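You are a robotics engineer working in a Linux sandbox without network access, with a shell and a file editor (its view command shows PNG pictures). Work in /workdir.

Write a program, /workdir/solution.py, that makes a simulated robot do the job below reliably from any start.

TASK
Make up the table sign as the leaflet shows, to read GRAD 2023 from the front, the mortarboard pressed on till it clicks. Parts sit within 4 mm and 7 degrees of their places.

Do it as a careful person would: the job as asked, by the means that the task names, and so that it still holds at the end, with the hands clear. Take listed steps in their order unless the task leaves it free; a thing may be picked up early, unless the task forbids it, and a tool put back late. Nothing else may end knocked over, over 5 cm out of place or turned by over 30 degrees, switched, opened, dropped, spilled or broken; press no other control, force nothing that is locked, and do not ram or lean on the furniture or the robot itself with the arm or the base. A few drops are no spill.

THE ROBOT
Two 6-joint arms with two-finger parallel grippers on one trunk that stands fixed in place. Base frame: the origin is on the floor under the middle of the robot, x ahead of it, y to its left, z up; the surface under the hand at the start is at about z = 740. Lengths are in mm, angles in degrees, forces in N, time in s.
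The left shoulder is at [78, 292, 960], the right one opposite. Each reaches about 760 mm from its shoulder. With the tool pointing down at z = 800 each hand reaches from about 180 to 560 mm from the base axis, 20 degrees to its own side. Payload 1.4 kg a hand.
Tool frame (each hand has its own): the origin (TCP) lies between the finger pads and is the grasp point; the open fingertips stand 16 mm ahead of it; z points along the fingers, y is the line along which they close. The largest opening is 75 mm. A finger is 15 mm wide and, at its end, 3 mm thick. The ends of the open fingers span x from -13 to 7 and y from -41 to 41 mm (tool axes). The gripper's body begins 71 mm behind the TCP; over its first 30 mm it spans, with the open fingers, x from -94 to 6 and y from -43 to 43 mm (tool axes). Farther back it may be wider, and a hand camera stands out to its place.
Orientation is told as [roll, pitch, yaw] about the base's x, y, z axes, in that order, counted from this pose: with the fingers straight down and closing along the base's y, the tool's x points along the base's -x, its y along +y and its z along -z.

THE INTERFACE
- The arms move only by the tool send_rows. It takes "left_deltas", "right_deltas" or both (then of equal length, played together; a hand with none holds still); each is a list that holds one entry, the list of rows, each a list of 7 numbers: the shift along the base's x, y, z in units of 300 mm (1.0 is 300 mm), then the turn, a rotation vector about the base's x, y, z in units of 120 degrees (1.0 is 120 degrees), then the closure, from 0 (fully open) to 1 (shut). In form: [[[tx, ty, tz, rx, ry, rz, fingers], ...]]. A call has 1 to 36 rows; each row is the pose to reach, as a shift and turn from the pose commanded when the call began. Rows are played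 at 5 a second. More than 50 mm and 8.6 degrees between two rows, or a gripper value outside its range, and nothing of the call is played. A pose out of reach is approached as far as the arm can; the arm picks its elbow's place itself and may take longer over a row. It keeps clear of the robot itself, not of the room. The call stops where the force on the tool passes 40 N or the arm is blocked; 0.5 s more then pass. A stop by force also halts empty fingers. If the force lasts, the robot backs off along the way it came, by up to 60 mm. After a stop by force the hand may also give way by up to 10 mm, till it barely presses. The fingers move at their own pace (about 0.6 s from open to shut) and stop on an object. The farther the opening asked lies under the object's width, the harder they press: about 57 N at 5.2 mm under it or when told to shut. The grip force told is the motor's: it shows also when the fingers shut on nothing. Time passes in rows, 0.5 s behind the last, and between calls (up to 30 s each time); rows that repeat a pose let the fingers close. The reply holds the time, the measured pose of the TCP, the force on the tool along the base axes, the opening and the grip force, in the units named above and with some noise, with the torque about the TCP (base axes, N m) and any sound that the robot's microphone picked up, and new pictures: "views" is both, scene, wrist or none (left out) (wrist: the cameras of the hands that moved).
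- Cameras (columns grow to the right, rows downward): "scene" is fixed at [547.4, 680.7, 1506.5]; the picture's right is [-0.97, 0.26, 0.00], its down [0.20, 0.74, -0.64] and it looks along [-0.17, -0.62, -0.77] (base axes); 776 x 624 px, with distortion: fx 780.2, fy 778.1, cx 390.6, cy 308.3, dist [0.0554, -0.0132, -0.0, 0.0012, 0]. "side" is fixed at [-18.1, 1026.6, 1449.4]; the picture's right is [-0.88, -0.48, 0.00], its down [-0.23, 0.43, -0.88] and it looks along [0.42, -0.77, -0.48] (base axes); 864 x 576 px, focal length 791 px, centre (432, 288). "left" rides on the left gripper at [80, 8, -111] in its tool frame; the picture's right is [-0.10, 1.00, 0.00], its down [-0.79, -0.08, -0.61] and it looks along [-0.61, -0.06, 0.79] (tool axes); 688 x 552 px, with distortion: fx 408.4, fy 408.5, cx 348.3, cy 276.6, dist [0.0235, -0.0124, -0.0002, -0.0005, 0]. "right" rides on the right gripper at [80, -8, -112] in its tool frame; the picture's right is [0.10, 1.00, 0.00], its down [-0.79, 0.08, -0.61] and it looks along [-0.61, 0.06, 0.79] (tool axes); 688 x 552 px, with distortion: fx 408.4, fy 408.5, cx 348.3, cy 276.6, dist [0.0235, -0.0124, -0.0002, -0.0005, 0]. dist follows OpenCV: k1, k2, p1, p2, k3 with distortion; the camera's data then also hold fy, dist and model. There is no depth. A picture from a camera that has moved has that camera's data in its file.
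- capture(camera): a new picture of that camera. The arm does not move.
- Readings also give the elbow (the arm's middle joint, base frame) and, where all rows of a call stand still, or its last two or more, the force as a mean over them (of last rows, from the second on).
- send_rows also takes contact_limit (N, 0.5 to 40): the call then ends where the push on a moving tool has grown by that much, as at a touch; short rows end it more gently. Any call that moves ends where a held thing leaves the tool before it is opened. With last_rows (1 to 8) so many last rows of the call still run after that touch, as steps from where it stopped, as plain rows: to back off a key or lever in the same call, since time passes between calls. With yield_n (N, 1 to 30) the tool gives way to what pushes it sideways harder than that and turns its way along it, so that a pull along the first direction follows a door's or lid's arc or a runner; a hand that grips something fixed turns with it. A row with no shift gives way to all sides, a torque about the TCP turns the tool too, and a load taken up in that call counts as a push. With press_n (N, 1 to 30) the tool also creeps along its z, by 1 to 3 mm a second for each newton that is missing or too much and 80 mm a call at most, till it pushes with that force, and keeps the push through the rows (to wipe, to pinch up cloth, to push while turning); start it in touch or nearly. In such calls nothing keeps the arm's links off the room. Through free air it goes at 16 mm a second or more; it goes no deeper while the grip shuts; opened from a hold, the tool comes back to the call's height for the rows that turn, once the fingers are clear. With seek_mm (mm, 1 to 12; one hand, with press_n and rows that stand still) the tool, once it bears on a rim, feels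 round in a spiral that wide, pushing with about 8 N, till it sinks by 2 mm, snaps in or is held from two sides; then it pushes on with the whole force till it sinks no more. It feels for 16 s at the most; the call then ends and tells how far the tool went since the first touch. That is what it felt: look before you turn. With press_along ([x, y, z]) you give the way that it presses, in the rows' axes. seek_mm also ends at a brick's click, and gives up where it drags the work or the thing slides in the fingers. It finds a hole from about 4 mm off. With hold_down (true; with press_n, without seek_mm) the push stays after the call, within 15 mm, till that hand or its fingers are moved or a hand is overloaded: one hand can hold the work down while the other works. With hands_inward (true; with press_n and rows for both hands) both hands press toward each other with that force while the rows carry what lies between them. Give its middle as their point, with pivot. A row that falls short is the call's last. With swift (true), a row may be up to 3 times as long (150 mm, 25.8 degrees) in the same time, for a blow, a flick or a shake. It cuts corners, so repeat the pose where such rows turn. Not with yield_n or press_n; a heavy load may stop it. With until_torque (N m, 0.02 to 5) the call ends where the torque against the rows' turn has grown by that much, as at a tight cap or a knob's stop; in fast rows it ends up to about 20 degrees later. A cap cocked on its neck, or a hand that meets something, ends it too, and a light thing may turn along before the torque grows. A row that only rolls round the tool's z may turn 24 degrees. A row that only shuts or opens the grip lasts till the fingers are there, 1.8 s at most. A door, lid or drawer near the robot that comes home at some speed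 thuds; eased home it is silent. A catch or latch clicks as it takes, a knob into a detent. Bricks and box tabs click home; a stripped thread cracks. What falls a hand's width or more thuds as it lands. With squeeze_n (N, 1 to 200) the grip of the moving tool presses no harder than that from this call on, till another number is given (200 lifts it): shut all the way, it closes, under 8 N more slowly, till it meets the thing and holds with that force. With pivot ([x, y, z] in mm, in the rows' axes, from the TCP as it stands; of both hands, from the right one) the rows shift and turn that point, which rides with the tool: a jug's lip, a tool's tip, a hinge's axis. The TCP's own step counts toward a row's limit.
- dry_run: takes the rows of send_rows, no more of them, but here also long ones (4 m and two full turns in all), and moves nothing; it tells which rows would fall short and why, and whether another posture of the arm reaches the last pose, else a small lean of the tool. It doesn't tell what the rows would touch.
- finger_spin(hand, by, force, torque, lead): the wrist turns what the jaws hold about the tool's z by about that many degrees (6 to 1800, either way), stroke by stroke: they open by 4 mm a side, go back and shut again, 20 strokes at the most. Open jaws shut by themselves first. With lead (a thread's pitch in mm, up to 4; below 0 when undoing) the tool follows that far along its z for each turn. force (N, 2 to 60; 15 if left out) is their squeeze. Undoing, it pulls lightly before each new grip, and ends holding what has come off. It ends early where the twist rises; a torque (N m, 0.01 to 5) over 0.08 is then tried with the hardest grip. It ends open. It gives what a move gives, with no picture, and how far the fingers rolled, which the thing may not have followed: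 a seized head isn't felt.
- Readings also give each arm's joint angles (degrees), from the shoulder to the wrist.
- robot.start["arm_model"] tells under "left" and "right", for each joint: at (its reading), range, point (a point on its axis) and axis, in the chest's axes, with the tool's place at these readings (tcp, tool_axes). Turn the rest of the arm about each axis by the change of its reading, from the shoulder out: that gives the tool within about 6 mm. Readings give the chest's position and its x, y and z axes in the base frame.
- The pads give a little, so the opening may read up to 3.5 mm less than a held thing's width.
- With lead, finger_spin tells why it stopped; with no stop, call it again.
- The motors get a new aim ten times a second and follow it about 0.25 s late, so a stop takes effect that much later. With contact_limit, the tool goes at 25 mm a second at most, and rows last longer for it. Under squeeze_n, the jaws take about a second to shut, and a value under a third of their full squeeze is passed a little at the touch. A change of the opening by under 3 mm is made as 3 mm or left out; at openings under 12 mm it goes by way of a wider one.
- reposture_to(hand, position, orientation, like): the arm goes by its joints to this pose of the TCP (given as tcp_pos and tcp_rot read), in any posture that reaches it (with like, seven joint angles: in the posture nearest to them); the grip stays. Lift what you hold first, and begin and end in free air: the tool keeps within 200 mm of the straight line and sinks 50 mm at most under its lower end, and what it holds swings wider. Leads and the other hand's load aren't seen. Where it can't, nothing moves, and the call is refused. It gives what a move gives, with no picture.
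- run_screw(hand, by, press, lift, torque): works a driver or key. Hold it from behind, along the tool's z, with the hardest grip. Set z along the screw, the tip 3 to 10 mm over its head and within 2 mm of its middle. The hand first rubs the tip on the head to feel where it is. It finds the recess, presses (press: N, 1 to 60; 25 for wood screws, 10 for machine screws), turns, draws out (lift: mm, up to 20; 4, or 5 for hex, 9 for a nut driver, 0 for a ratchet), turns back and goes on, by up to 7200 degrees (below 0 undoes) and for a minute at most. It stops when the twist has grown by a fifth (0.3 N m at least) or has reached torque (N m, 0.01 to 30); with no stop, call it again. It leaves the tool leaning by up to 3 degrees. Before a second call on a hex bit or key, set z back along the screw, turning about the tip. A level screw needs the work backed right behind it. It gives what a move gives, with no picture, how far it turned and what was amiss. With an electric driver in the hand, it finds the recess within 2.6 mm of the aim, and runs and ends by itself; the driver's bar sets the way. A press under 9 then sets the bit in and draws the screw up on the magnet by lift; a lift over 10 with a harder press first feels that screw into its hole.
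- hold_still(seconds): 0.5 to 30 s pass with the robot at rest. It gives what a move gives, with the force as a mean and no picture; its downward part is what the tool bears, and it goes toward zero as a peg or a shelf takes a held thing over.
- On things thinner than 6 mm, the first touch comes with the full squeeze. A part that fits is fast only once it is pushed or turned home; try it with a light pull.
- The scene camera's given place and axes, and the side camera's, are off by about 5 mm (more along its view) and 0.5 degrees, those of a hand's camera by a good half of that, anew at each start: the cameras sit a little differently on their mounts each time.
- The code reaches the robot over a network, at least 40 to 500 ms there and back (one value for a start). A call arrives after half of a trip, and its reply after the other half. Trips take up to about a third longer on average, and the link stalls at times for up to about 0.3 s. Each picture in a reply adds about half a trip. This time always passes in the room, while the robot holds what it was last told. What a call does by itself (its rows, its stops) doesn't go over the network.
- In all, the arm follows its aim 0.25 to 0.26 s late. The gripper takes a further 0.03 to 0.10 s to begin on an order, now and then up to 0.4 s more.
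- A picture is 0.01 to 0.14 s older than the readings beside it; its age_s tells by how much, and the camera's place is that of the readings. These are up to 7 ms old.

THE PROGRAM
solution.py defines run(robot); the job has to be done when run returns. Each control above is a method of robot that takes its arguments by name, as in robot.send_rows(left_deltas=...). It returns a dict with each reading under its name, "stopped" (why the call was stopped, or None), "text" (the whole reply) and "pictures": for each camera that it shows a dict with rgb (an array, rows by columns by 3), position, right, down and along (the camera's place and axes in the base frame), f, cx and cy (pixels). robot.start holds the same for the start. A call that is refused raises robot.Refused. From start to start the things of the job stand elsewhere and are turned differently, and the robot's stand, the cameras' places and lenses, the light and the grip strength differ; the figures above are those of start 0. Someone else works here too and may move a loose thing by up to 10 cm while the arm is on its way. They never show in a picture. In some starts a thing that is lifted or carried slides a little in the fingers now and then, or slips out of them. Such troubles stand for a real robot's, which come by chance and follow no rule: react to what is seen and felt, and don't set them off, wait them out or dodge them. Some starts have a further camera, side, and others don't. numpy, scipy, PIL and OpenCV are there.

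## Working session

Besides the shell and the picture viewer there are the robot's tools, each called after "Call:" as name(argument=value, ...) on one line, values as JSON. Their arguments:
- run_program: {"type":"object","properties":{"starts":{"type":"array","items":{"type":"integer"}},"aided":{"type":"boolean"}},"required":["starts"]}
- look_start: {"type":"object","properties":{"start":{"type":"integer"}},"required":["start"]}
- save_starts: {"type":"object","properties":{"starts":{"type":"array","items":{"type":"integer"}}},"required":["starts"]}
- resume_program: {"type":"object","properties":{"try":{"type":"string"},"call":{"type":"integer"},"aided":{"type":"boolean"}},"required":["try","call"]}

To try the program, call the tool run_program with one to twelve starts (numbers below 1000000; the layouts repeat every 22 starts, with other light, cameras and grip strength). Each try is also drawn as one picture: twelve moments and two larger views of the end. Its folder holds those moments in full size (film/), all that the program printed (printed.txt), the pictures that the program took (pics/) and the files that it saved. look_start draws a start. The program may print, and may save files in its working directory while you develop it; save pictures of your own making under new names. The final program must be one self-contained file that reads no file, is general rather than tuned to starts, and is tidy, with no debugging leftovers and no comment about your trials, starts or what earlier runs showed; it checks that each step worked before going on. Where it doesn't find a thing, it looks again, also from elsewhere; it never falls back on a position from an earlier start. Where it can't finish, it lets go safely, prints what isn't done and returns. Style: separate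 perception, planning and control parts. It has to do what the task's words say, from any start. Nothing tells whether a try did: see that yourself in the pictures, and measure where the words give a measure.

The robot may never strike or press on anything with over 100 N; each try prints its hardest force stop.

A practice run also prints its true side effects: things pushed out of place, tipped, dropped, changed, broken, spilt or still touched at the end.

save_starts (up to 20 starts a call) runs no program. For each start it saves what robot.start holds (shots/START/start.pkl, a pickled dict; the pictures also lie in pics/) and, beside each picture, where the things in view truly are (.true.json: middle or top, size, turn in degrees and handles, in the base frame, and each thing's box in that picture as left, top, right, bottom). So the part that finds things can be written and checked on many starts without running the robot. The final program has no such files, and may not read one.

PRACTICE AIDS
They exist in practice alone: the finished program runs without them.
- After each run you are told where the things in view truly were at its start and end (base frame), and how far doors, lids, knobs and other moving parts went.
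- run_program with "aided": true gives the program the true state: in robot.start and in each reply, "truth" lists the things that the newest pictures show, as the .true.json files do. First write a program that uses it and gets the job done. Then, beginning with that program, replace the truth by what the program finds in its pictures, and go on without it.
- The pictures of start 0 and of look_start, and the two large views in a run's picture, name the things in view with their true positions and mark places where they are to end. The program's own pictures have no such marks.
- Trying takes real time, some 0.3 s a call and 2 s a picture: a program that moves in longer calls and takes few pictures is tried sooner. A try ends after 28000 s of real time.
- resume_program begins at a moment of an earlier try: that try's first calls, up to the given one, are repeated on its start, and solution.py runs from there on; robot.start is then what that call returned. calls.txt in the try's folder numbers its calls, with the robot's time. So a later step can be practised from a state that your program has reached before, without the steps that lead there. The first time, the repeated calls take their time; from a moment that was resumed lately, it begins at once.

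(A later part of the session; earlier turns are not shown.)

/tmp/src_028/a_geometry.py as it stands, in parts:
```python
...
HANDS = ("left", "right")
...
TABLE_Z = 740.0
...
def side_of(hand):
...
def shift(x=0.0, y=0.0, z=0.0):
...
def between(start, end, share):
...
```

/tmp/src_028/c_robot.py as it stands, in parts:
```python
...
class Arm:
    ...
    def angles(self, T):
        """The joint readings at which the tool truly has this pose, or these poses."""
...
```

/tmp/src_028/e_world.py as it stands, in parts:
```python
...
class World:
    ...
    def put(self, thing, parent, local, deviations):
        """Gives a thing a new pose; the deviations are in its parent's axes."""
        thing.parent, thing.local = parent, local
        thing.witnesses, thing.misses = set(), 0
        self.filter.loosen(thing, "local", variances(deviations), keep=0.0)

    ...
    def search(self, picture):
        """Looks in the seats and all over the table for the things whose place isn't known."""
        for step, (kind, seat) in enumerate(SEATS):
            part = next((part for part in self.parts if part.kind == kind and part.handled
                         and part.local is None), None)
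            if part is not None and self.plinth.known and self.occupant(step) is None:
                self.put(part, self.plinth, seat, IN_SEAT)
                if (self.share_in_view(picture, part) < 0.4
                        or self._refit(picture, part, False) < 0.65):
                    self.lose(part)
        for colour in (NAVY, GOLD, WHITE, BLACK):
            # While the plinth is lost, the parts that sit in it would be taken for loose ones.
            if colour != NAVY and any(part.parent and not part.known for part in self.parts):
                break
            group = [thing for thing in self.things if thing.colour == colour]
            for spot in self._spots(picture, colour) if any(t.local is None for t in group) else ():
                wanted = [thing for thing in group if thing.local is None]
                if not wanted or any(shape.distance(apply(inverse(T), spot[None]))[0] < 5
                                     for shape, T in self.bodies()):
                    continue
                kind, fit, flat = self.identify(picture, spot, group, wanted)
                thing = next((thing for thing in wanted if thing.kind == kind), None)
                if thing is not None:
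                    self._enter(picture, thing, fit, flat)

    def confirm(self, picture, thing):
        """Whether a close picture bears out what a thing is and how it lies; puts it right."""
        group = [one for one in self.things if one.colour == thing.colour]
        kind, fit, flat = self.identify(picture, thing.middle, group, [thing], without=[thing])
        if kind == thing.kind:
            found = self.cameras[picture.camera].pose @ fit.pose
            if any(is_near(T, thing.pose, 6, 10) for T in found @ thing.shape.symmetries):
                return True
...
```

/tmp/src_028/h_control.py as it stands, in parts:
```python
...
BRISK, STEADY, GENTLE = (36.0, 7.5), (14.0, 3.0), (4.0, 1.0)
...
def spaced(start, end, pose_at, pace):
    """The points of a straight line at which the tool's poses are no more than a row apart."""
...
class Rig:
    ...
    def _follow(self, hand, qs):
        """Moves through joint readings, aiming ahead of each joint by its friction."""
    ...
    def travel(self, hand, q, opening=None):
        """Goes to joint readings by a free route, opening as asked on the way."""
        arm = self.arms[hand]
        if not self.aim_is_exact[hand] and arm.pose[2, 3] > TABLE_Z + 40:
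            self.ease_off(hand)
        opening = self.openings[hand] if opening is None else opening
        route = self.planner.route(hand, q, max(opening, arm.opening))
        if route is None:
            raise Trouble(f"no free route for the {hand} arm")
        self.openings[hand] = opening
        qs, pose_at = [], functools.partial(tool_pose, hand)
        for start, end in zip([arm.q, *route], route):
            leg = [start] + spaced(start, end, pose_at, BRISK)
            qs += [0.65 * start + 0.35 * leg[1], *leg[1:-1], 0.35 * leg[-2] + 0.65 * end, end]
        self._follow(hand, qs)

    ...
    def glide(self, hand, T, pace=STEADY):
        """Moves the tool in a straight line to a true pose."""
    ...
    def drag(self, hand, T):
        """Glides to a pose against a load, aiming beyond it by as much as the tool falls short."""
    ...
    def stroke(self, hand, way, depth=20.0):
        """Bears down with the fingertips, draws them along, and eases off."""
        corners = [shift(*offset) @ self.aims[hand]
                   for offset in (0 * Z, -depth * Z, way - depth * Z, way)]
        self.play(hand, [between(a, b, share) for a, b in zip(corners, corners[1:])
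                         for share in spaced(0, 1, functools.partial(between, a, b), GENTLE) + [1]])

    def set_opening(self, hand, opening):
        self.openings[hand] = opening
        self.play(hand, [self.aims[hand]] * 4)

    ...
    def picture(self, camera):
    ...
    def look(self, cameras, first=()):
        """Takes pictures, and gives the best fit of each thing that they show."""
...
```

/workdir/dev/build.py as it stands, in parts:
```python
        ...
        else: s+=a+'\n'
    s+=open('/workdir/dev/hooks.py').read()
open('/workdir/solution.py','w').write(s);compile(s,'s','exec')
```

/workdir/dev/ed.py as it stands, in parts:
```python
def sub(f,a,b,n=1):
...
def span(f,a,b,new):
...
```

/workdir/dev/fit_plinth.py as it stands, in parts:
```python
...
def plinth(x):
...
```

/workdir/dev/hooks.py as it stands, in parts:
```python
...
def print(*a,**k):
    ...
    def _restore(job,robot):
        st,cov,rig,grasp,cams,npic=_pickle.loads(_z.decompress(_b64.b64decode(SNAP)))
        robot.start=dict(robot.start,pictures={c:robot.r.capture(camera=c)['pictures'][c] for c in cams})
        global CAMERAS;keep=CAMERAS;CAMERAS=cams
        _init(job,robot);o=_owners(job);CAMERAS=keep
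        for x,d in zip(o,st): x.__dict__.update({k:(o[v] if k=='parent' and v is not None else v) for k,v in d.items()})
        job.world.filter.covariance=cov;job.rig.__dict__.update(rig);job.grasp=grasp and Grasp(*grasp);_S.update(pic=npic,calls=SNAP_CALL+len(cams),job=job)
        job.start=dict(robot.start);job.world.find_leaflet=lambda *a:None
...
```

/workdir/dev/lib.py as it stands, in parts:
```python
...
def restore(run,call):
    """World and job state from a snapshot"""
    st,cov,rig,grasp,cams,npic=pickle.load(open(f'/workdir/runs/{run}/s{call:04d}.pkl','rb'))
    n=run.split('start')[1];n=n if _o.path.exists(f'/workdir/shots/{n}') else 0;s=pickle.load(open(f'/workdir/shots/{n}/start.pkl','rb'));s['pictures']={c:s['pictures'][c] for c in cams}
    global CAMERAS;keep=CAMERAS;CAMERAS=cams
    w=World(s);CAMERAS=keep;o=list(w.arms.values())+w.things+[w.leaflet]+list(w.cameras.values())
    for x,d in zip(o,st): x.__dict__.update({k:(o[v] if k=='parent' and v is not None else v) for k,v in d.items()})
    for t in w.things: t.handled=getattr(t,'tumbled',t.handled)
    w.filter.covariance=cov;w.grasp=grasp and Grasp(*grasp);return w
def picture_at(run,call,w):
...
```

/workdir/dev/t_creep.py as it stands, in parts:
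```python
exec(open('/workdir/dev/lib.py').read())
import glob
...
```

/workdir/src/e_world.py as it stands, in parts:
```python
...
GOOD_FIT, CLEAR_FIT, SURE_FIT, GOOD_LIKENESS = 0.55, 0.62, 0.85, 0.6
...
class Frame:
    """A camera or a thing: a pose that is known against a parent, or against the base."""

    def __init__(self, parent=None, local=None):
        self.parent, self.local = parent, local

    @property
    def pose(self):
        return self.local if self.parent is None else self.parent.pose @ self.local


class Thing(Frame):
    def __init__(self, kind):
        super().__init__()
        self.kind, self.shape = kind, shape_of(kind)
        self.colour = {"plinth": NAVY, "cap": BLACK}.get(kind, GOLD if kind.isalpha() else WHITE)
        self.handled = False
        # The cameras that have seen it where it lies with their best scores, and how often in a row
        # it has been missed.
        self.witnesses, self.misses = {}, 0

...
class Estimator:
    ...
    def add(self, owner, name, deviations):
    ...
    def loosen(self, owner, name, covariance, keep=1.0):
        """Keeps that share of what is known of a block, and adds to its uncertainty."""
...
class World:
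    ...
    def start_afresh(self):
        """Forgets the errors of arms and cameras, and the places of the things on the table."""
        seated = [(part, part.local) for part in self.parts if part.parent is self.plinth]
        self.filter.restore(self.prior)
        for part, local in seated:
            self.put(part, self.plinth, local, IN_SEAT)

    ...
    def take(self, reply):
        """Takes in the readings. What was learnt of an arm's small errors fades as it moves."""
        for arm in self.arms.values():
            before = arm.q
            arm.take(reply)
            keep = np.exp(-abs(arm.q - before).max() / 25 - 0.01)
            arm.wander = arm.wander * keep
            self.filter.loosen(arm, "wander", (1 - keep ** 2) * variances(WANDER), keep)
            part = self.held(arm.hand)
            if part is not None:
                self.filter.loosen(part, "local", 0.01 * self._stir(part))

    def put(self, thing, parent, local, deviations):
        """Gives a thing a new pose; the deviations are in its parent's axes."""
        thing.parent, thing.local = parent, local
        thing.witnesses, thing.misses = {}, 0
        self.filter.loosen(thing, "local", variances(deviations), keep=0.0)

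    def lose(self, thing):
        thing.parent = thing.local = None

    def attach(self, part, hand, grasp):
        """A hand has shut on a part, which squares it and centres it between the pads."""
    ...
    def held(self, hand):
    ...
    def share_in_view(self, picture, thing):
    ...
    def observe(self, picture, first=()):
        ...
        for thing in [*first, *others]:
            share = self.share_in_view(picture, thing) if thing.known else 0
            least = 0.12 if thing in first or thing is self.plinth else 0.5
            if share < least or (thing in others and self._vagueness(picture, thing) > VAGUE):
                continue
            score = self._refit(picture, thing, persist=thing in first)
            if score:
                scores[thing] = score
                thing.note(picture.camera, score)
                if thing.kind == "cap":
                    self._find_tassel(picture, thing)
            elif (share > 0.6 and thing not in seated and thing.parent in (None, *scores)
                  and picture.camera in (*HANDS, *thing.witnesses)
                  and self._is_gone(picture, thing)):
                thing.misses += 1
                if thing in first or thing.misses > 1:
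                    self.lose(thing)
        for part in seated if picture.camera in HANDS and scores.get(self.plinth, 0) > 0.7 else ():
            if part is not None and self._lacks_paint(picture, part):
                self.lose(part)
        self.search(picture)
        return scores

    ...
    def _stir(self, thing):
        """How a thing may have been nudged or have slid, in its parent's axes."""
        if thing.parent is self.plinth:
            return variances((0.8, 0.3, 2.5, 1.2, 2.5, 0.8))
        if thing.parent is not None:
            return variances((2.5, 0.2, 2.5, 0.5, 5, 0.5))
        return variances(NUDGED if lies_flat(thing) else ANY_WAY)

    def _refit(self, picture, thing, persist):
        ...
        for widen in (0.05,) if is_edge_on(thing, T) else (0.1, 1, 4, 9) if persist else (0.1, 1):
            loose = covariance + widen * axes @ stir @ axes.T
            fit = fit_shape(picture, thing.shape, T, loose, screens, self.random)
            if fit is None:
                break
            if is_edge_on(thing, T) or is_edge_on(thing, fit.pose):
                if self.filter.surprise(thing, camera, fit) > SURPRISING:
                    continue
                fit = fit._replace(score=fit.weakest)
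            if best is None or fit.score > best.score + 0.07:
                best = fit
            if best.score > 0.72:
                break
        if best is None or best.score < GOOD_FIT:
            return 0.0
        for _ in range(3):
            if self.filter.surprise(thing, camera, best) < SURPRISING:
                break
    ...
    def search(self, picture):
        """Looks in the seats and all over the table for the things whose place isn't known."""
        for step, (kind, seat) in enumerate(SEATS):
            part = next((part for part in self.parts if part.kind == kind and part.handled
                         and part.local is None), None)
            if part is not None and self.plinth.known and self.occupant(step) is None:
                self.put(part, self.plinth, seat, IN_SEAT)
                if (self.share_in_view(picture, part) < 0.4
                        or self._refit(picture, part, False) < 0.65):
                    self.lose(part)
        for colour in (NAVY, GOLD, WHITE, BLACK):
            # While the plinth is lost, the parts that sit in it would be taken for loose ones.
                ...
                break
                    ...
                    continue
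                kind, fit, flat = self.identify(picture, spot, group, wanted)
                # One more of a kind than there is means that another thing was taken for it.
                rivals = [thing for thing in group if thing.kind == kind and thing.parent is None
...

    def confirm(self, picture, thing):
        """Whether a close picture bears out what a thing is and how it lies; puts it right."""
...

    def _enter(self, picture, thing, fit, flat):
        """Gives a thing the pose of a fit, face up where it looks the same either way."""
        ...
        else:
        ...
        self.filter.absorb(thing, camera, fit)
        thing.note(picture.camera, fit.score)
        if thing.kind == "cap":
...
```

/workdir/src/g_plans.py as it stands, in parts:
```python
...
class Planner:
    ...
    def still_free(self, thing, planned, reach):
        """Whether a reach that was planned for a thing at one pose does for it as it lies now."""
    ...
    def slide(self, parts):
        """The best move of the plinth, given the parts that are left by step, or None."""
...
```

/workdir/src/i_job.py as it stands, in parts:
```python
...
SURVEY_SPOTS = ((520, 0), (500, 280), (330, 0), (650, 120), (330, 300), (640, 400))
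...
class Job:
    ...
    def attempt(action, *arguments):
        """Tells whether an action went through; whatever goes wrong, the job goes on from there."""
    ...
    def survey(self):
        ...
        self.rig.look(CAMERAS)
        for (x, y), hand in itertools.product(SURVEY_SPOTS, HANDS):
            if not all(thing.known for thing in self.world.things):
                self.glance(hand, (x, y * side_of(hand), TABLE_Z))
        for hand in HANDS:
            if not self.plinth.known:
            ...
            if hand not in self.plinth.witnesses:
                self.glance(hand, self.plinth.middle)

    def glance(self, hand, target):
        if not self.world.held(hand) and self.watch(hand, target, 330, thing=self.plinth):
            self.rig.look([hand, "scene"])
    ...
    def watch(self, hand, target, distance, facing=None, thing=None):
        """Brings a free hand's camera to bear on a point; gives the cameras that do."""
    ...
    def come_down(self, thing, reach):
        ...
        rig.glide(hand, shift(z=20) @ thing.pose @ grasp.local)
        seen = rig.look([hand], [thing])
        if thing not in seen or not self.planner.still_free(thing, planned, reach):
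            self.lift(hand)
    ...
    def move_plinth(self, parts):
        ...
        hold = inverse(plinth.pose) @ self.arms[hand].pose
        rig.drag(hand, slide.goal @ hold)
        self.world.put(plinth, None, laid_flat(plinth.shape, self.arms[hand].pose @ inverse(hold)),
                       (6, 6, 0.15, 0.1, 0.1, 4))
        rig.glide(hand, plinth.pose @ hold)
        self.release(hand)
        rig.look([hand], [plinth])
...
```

View /tmp/m.jpg

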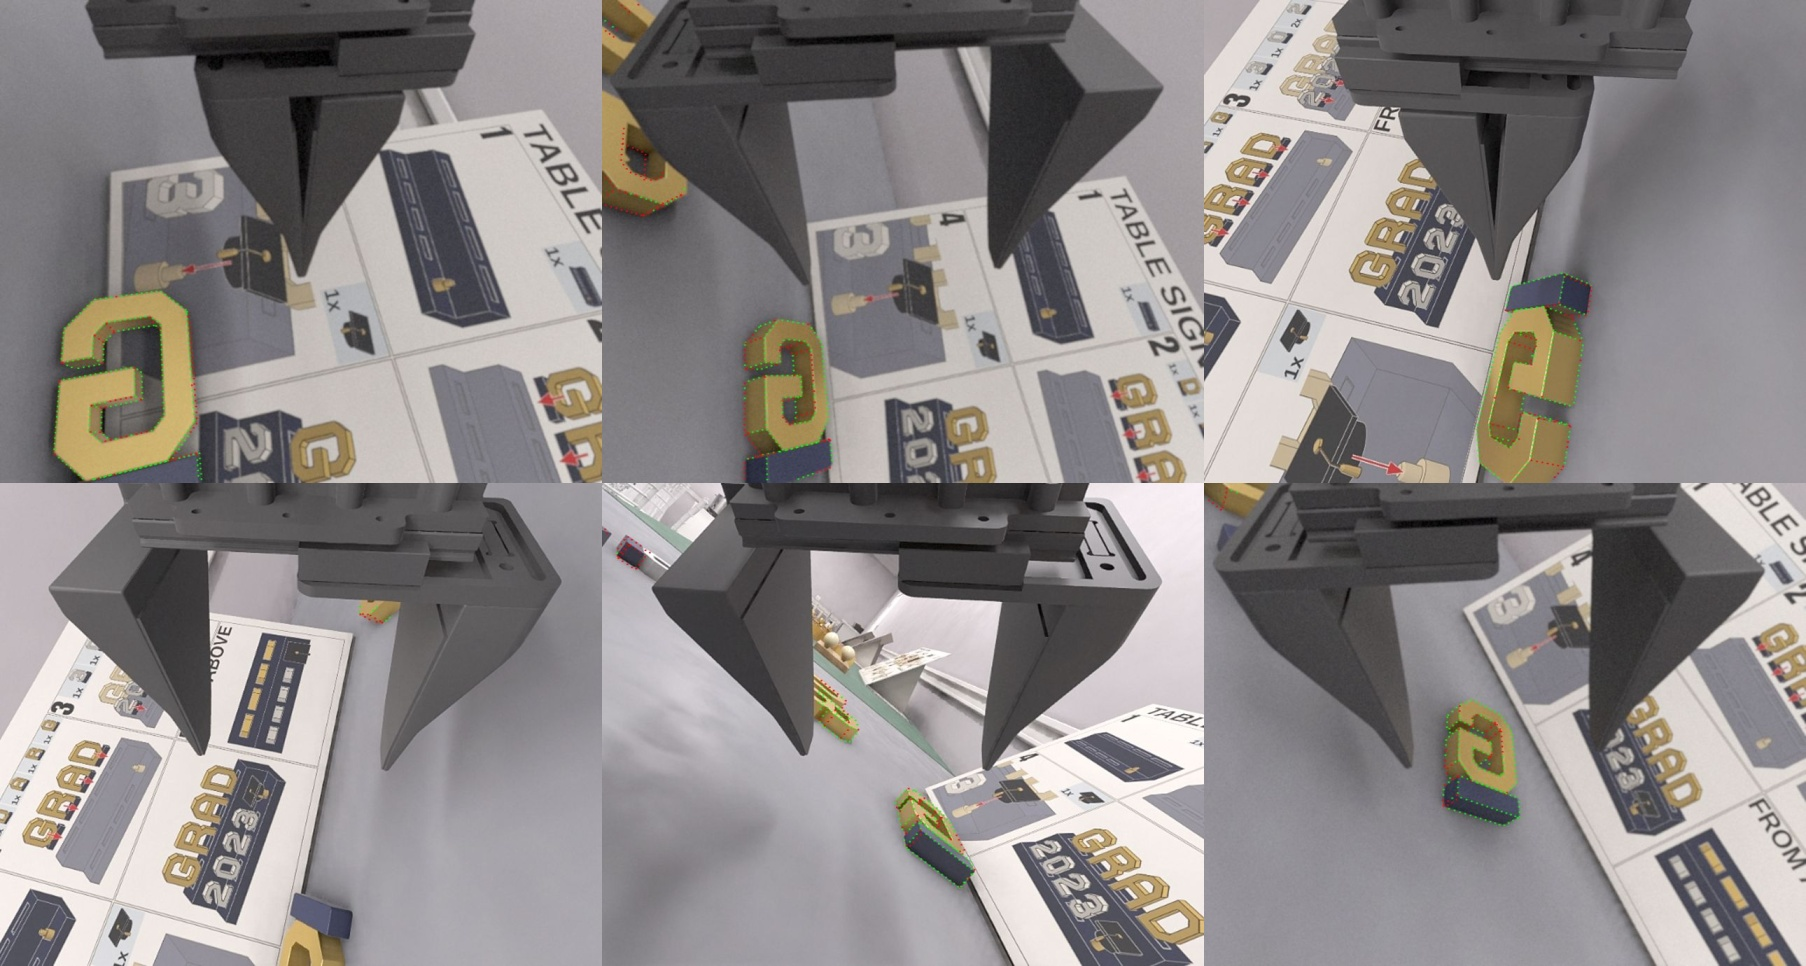

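```bash
cd /workdir; cp -r src /tmp/src_030; cat > /tmp/e.py <<'E'
exec(open('/workdir/dev/ed.py').read())
W='src/e_world.py';J='src/i_job.py';H='src/h_control.py'
span(W,"        # The cameras that have seen it where it lies with","    @property\n    def in_hand",
'''        # The cameras that have seen it where it lies, how often in a row it has been missed, and
        # where it was when it was last lost.
        self.witnesses, self.misses, self.trace = set(), 0, None

    def note(self, camera):
        self.witnesses.add(camera)
        self.misses = 0

''')
sub(W,"thing.witnesses, thing.misses = {}, 0","thing.witnesses, thing.misses = set(), 0")
sub(W,"thing.note(picture.camera, score)","thing.note(picture.camera)")
sub(W,"thing.note(picture.camera, fit.score)","thing.note(picture.camera)")
sub(W,'''    def lose(self, thing):
''','''    def lose(self, thing):
        if thing.known:
            thing.trace = thing.middle
''')
sub(W,'''        seated = [(part, part.local) for part in self.parts if part.parent is self.plinth]
''','''        seated = [(part, part.local) for part in self.parts if part.parent is self.plinth]
        for thing in self.things:
            self.lose(thing)
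''')
span(W,"                # One more of a kind than there is","    def confirm",
'''                thing = next((thing for thing in wanted if thing.kind == kind), None)
                if thing is not None:
                    self._enter(picture, thing, fit, flat)

    def _may_be_mistaken(self, picture, part):
        """Whether a loose part may be one that is missing, and the picture can tell."""
        return (picture.camera in HANDS and part.known and part.parent is None
                and any(not one.known for one in self.parts if one.colour == part.colour)
                and self.share_in_view(picture, part) > 0.9)

''')
sub(W,'''        self.search(picture)
        return scores''','''        for thing in others:
            if 0 < scores.get(thing, 0) < SURE_FIT and self._may_be_mistaken(picture, thing):
                self.confirm(picture, thing)
        self.search(picture)
        return scores''')
sub(W,"                fit = fit._replace(score=fit.weakest)\n","                if thing.parent is not None:\n                    fit = fit._replace(score=fit.weakest)\n")
sub(J,'''        seen = rig.look([hand], [thing])
        if thing not in seen or not self.planner.still_free(thing, planned, reach):''','''        rig.look([hand], [thing])
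        if not self.planner.still_free(thing, planned, reach):''')
sub(J,'''        for (x, y), hand in itertools.product(SURVEY_SPOTS, HANDS):
            if not all(thing.known for thing in self.world.things):
                self.glance(hand, (x, y * side_of(hand), TABLE_Z))
''','''        for part, hand in itertools.product(self.world.parts, HANDS):
            if part.local is None and part.trace is not None:
                self.glance(hand, (*part.trace[:2], TABLE_Z))
        for (x, y), hand in itertools.product(SURVEY_SPOTS, HANDS):
            if not all(thing.known for thing in self.world.things):
                self.glance(hand, (x, y * side_of(hand), TABLE_Z), self.plinth)
''')
sub(J,"self.glance(hand, self.plinth.middle)","self.glance(hand, self.plinth.middle, self.plinth)")
sub(J,'''    def glance(self, hand, target):
        if not self.world.held(hand) and self.watch(hand, target, 330, thing=self.plinth):''','''    def glance(self, hand, target, thing=None):
        if not self.world.held(hand) and self.watch(hand, target, 330, thing=thing):''')
sub(J,"        rig.drag(hand, slide.goal @ hold)\n","        self.attempt(rig.drag, hand, slide.goal @ hold)\n")
sub(J,"        rig.glide(hand, plinth.pose @ hold)\n","        self.attempt(rig.glide, hand, plinth.pose @ hold)\n")
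span(H,"        corners = [shift(*offset) @ self.aims[hand]","    def set_opening",
'''        arm = self.arms[hand]
        corners = [shift(*offset) @ arm.pose for offset in (0 * Z, -depth * Z, way - depth * Z, way)]
        poses = [between(a, b, share) for a, b in zip(corners, corners[1:])
                 for share in spaced(0, 1, functools.partial(between, a, b), GENTLE) + [1]]
        self._follow(hand, list(arm.angles(np.array(poses))))

''')
E
python3 /tmp/e.py; grep -n "witnesses" src/*.py dev/*.py | head -20; cat src/c_robot.py | sed -n 1,202p
```

```text
src/e_world.py:46:        self.witnesses, self.misses, self.trace = set(), 0, None
src/e_world.py:49:        self.witnesses.add(camera)
src/e_world.py:211:        thing.witnesses, thing.misses = set(), 0
src/e_world.py:300:                  and picture.camera in (*HANDS, *thing.witnesses)
src/i_job.py:144:            if hand not in self.plinth.witnesses:


# ======================================================================================
# Models: the arms and their grippers
# ======================================================================================

DOWN = pose(np.diag([-1.0, 1.0, -1.0]))
FULL_OPENING = 75.0
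JOINT_RANGE = np.array([(-148, 173), (-88, 118), (2, 175), (-88, 88), (2, 178), (-118, 118)], float)
PLAY = np.array([0.15, 0.05, 0, 0, 0, 0])
# How stiffly each joint follows its aim, in N m a radian.
STIFFNESS = np.array([80.0, 80.0, 80.0, 10.0, 10.0, 10.0])
UPPER_ARM, FOREARM, WRIST_LINK = 264.0, (245.0, 0.0, 60.0), 74.0
WRIST_TO_TOOL = np.array([44.0, 0.0, 166.3])

# A finger from its root to its tip: z, its thickness there, and the x of its back edge.
FINGER = np.array([(-66, 25, -94), (-53, 25, -94), (-40, 19.5, -60), (-28, 14.3, -42),
                   (-12, 7.4, -30), (3.5, 4.7, -19), (16, 2.5, -7)], float)
FINGER_FRONT = 7.0
PALM = ((-94, -43, -101), (6, 43, -66))
# The gripper's motor, the camera's stalk and the camera: two ends and a radius each.
GRIPPER_RODS = [((-44, 0, -110), (-44, 0, -166), 32), ((-20, 0, -125), (85, 0, -122), 10),
                ((87, -8, -120), (87, 8, -120), 17)]
# The arm: the link frame, two ends in that frame and a radius for each rod.
ARM_RODS = [(0, (0, 0, 0), (0, 0, UPPER_ARM), 42), (1, (0, 0, -5), (20, 0, 50), 52),
            (1, (20, 0, 60), FOREARM, 36), (2, (0, 0, 0), (0, 0, -WRIST_LINK), 44),
            (2, (0, 0, -WRIST_LINK), (72, 0, -WRIST_LINK), 42)]


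def link_frames(hand, q):
    """The poses of shoulder, elbow, forearm's end, wrist and tool at these joint angles."""
    s = side_of(hand)
    q = np.moveaxis(np.asarray(q, float), -1, 0)
    shoulder = shift(60, 300 * s, 960) @ rot_z(-s * q[0]) @ shift(20) @ rot_y(q[1])
    elbow = shoulder @ shift(z=UPPER_ARM) @ rot_y(q[2] - 90)
    end = elbow @ shift(*FOREARM) @ rot_y(q[3] - 90)
    wrist = end @ shift(z=-WRIST_LINK) @ rot_x(s * (q[4] - 90)) @ rot_z(s * q[5]) @ DOWN
    return np.stack([shoulder, elbow, end, wrist, wrist @ shift(*WRIST_TO_TOOL)])


def tool_pose(hand, q):
    return link_frames(hand, q)[-1]


def joint_angles(hand, T):
    """The joint angles, elbow up, for a tool pose or a stack of them; NaN where out of reach."""
    s = side_of(hand)
    wrist = T[..., :3, 3] - T[..., :3, :3] @ WRIST_TO_TOOL - (60, 300 * s, 960)
    swing = np.arctan2(wrist[..., 1], wrist[..., 0]) / RAD
    M = rot_z(-swing) @ T @ DOWN
    pitch = np.arctan2(M[..., 0, 2], M[..., 2, 2])
    out = np.hypot(wrist[..., 0], wrist[..., 1]) - 20 + WRIST_LINK * np.sin(pitch)
    up = wrist[..., 2] + WRIST_LINK * np.cos(pitch)
    fore = np.linalg.norm(FOREARM)
    cosine = (out ** 2 + up ** 2 - UPPER_ARM ** 2 - fore ** 2) / (2 * UPPER_ARM * fore)
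    bend = np.arccos(np.where(abs(cosine) <= 1, cosine, np.nan))
    lean = np.arctan2(out, up) - np.arctan2(fore * np.sin(bend), UPPER_ARM + fore * cosine)
    elbow = bend + np.arctan2(FOREARM[2], FOREARM[0])
    return np.stack([-s * swing, lean / RAD, elbow / RAD, wrap((pitch - lean - elbow) / RAD + 180),
                     90 - s * np.arcsin(np.clip(M[..., 1, 2], -1, 1)) / RAD,
                     s * np.arctan2(M[..., 1, 0], M[..., 1, 1]) / RAD], -1)


def joint_room(q):
    """How many degrees the joints are from their limits and from a straight elbow."""
    room = np.minimum(q - JOINT_RANGE[:, 0], JOINT_RANGE[:, 1] - q)
    room[..., 2] = np.minimum(room[..., 2], (q[..., 2] - 25) / 2)
    room[..., 4] -= 15
    return np.nan_to_num(room.min(-1), nan=-90.0)


def tool_jacobian(hand, q):
    """The tool's step for one degree of each joint."""
    poses = tool_pose(hand, q + np.vstack([np.zeros(6), 0.01 * np.eye(6)]))
    return np.stack([difference(T, poses[0]) for T in poses[1:]], 1) / 0.01


def joint_leads(hand, q, point, force):
    """How far the soft joints have to aim beyond q to exert a force at a point of the tool."""
    levers = (lever(tool_pose(hand, q)[:3, :3] @ point) @ tool_jacobian(hand, q))[:3] / RAD / 1000
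    return force @ levers / STIFFNESS / RAD


def gravity_levers(hand, q):
    """How far the gripper's weight rises with each joint, in units of 200 mm a radian."""
    moved = np.asarray(q)[..., None, :] + np.vstack([np.zeros(6), np.eye(6)])
    height = (tool_pose(hand, moved) @ (-40, 0, -110, 1))[..., 2]
    return (height[..., 1:] - height[..., :1]) / RAD / 200


def gripper_shape(opening):
    def distance(points):
        x, y, z = np.moveaxis(points, -1, 0)
        out = abs(y) - opening / 2
        thickness, back = (np.interp(z, FINGER[:, 0], FINGER[:, i]) for i in (1, 2))
        gaps = np.stack([np.maximum(-out, 0.92 * (out - thickness)),
                         np.maximum(x - FINGER_FRONT, 0.7 * (back - x)),
                         np.maximum(z - FINGER[-1, 0], FINGER[0, 0] - z)], -1)
        fingers = np.linalg.norm(np.maximum(gaps, 0), axis=-1) + np.minimum(gaps.max(-1), 0)
        return np.minimum.reduce([fingers, box_distance(points, *PALM)]
                                 + [rod_distance(points, *rod) for rod in GRIPPER_RODS])

    return Shape((-94, -63, -200), (105, 63, 16), distance)


@functools.lru_cache(None)
def gripper_balls(opening):
    """Balls that cover a gripper, as rows of centre and radius; the fingers' come first."""
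    balls = []
    for z in (16, 10, 3.5, -4, -12, -20, -28, -40, -53, -66):
        thickness, back = (np.interp(z, FINGER[:, 0], FINGER[:, i]) for i in (1, 2))
        for x in lattice([back], [FINGER_FRONT], 12 if z > -30 else 25)[:, 0]:
            balls += [(x, sign * (opening / 2 + out), z, 0)
                      for sign in (-1, 1) for out in (0, thickness)]
    balls += [(*point, 0) for point in shell(*PALM, 26)]
    for start, end, radius in GRIPPER_RODS:
        count = int(np.linalg.norm(np.subtract(end, start)) / radius) + 2
        balls += [(*point, radius) for point in np.linspace(start, end, count)]
    return np.array(balls, float)


def finger_outline(hand, opening):
    """The straight pieces of the fingers' outline as their own camera sees it."""
    half, front = opening / 2, 6.6
    lines = []
    for sign, root in ((-1, [(25.1, -53.4), (25.1, -61.5)]), (1, [(21.6, -46)])):
        outer = [(front, sign * (half + out), z) for out, z in [(2.5, 16), (7.4, -11.7)] + root]
        inner = [(x, sign * (half + 0.7), z) for x, z in ((-6.5, 17.3), (-19, 3.5), (-38.6, -28))]
        lines += list(zip(outer, outer[1:])) + list(zip(inner, inner[1:]))
    lines.append(((front - 2, -half - 25.1, -61.5), (front - 25, -half - 25.1, -61.5)))
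    lines.append(((front, half - 30, -63.4), (front, half - 12, -63.4)))
    return np.array(lines) * (1, side_of(hand), 1)


def gripper_screens(hand, opening):
    """Sets of points whose convex hulls hide what the gripper hides from its own camera."""
    half = opening / 2
    screens = [shell((-94, -46, -85), (8, 46, -67), 20),
               shell((-30, half - 38, -72), (7, half + 26, -63), 20)]
    for sign in (-1, 1):
        for pair in zip(FINGER, FINGER[1:]):
            screens.append([(x, sign * (half + out), z) for z, thickness, back in pair
                            for x in (FINGER_FRONT, back) for out in (0, thickness)])
    return [np.array(screen) * (1, side_of(hand), 1) for screen in screens]


class Arm:
    """An arm's last readings, and what is known of the way they differ from the truth."""

    def __init__(self, hand):
        self.hand = hand
        self.offsets = np.zeros(6)
        self.flex = np.array([0, -0.22, -0.07, -0.7, -1.05, 0])
        self.base = shift(450, 0, TABLE_Z)
        self.wander = np.zeros(6)
        self.play = np.zeros(6)
        self.q = self.read = self.opening = None

    def take(self, reply):
        turned = Rotation.from_euler("xyz", reply[self.hand + "_tcp_rot"], degrees=True)
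        self.read = pose(turned.as_matrix(), reply[self.hand + "_tcp_pos"]) @ DOWN
        told = np.delete(reply[self.hand + "_joint angles"], 2)
        exact = joint_angles(self.hand, self.read)
        q = exact if np.all(abs(exact - told) < 1) else told
        if self.q is not None:
            self.play = np.clip(self.play - (q - self.q), -PLAY, PLAY)
        self.q = q
        self.opening = reply[self.hand + "_width"]

    @property
    def stand(self):
        return self.base @ shift(-450, 0, -TABLE_Z)

    def slack(self, q):
        return self.offsets + self.flex * gravity_levers(self.hand, q)

    def frames(self, q):
        """The true link frames at these joint readings."""
        return self.stand @ link_frames(self.hand, q + self.slack(q))

    def angles(self, T):
        """The joint readings at which the tool truly has this pose, or these poses."""
        q = joint_angles(self.hand, inverse(self.stand) @ T)
        return q - self.slack(q - self.offsets)

    @property
    def pose(self):
        """The true pose of the tool now."""
        true = self.stand @ tool_pose(self.hand, self.q + self.slack(self.q) + self.play)
        return nudged(true @ inverse(tool_pose(self.hand, self.q)) @ self.read, self.wander)

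    def bodies(self, q=None):
        """The gripper and the links as shapes with their poses, now or at some joint readings."""
        frames = self.frames(self.q if q is None else q)
        rods = [(apply(frames[link], np.array(ends)), radius) for link, *ends, radius in ARM_RODS]
        ends = np.vstack([ends for ends, _ in rods])

        def distance(points):
            return np.minimum.reduce([rod_distance(points, *ends, radius) for ends, radius in rods])

        return [(gripper_shape(self.opening), self.pose if q is None else frames[-1]),
                (Shape(ends.min(0) - 52, ends.max(0) + 52, distance), np.eye(4))]
```

```bash
cd /workdir; cat > /tmp/e.py <<'E'
exec(open('/workdir/dev/ed.py').read())
W='src/e_world.py';J='src/i_job.py';H='src/h_control.py'
sub(W,'''        if thing.known:
            thing.trace = thing.middle
''','')
sub(W,'''        for thing in self.things:
            self.lose(thing)
''','')
sub(W,"        # where it was when it was last lost.\n","        # where it was last seen or felt.\n")
sub(W,'''        self.witnesses.add(camera)
        self.misses = 0
''','''        self.witnesses.add(camera)
        self.misses, self.trace = 0, self.middle
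''')
sub(W,'''            if part is not None:
                self.filter.loosen(part, "local", 0.01 * self._stir(part))''','''            if part is not None:
                part.trace = part.middle
                self.filter.loosen(part, "local", 0.01 * self._stir(part))''')
sub(H,'''        corners = [shift(*offset) @ arm.pose for offset in (0 * Z, -depth * Z, way - depth * Z, way)]
''','''        corners = [shift(*step) @ arm.pose for step in (0 * Z, -depth * Z, way - depth * Z, way)]
''')
sub('dev/lib.py',"    for t in w.things: t.handled=getattr(t,'tumbled',t.handled)\n","    for t in w.things: t.handled=getattr(t,'tumbled',t.handled);t.witnesses=set(t.witnesses)\n")
sub('dev/hooks.py',"        job.world.filter.covariance=cov;","        for t in job.world.things: t.witnesses=set(t.witnesses)\n        job.world.filter.covariance=cov;")
E
python3 /tmp/e.py; cat > /tmp/q.py <<'E'
exec(open('/workdir/dev/lib.py').read())
run='030_start229'
import glob
print(sorted(glob.glob(f'/workdir/runs/{run}/s0*.pkl'))[:8])
for snap,call in ((0,17),):
    pass
E
python3 /tmp/q.py; dev/lg.sh 030_start229 0 66 150 | grep -v travel
```

```text
['/workdir/runs/030_start229/s0000.pkl', '/workdir/runs/030_start229/s0055.pkl', '/workdir/runs/030_start229/s0065.pkl', '/workdir/runs/030_start229/s0088.pkl', '/workdir/runs/030_start229/s0140.pkl', '/workdir/runs/030_start229/s0152.pkl', '/workdir/runs/030_start229/s0170.pkl', '/workdir/runs/030_start229/s0176.pkl']
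[0 0] leaflet (array([753.8, 65.2]), np.float64(-4.4))
[0 0] pic 1 scene ('NEW', ['plinth', 'G', 'R', 'A', 'D', '2', '2', 'cap']) 5.2s
[0 0] pic 2 left pl:0.74 ('NEW', ['3']) 0.9s
[0 0] pic 3 right pl:0.70 0.8s
[0 0] SURVEY
[5 16] pic 4 scene pl:0.80 2.0s
[6 16] pic 5 left pl:0.70 0.5s
[7 16] pic 6 right pl:0.80 0.8s
[7 16] GLANCE left 
[9 24] pic 7 left pl:0.62 1.9s
[10 24] pic 8 scene pl:0.74 1.5s
[11 32] GLANCE right 
[13 36] pic 9 right pl:0.82 0.4s
[14 36] pic 10 scene pl:0.80 1.7s
[15 43] GLANCE left 
[17 46] pic 11 left pl:0.75 0.4s
[18 46] pic 12 scene pl:0.77 1.7s
[19 52] GLANCE right 
[21 55] pic 13 right pl:0.81 1.0s
[22 55] pic 14 scene pl:0.78 2.1s
[23 61] GLANCE left 
[25 65] pic 15 left pl:0.76 0.4s
[26 65] pic 16 scene pl:0.81 1.8s
[27 72] GLANCE right 
[29 76] pic 17 right pl:0.75 0.2s
[30 76] pic 18 scene pl:0.81 1.8s
[31 83] GLANCE left 
[33 87] pic 19 left pl:0.67 1.3s
[34 87] pic 20 scene pl:0.76 1.0s
[35 95] GLANCE right 
[37 99] pic 21 right pl:0.69 1.4s
[38 99] pic 22 scene pl:0.75 2.4s
[39 108] GLANCE left 
[41 110] pic 23 left 0.1s
[42 110] pic 24 scene pl:0.79 2.7s
[43 115] GLANCE right 
[45 118] pic 25 right pl:0.77 0.5s
[46 118] pic 26 scene pl:0.81 2.0s
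[47 124] GLANCE left 
[49 127] pic 27 left 0.5s
[50 127] pic 28 scene pl:0.78 1.4s
[51 133] GLANCE right 
[53 136] pic 29 right pl:0.83 0.6s
[54 136] pic 30 scene pl:0.76 2.0s
[55 143] MOVE_PLINTH 
[55 143] SLIDE goal [350. -20.]@-73 clear [8] right x[0, 30, 82]z[-0.0, 0.71, -0.71]c-1o37 m24
[55 143] RELOCATE cap 8 goal [350. -20.]@-73 clear [8] right x[0, 30, 82]z[-0.0, 0.71, -0.71]c-1o37 m24
[55 143] COME_DOWN cap right x[0, 0, 16]z[-0.0, -0.0, -1.0]c+0o75 m181
[57 153] pic 31 scene pl:0.79 1.9s
[58 153] pic 32 right ca*:0.93 pl:0.85 cap[416. -170.5 751.9]@-11 0.2s
[59 157] glide r 37.5 err [-0.5 -0.5 -0.4 -0.2 0.1 0.1] F [-1.2 0.6 1.3] w 75.1
[60 157] pic 33 right ca*:0.93 cap[416. -170.5 751.9]@-11 0.1s
[61 159] glide r 19.6 err [-1.7 -0.3 -0.9 -0.1 0.2 -0.2] F [-1.3 -1.2 1. ] w 75.1
[62 160] glide r 1.9 err [-1.3 -0.7 -0.9 -0. 0.2 0.3] F [-2.1 -0.8 1. ] w 75.1
[63 162] grip r 54.0 52.9 True moved [-0. -0.3 0.2 -0.1 -0. -0.1]
[64 164] glide r 55.0 err [-0.6 -0.7 -2.2 -0.3 0.3 0. ] F [-1. 1. -1.4] w 52.9
[65 164] pic 34 right ca*:0.88 pl:0.87 capheld[0.2 -0.2 -0.2 0.3 -0. 0.3] 0.2s
[65 164] LAY_DOWN cap 8 goal [350. -20.]@-73 clear [8] right x[0, 30, 82]z[-0.0, 0.71, -0.71]c-1o37 m24
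```

```bash
cd /workdir; python3 dev/build.py d "CALL_CAP=1400" "CPU_CAP=700"; python3 -c "import ast;ast.parse(open('solution.py').read())"; python3 dev/t_find.py 0 1 2 2>&1 | tail -8
```

```text
0 3s True s0 l6(0.79) r4(0.88) worst 4   capdz 0.1 2
1 3s True s0 l8(0.82) r4(0.94) worst 6   capdz 0.2 3
2 6s True s0 l3 r4 worst 5  plinth:- G:- A:-  capdz 0.3 3
```

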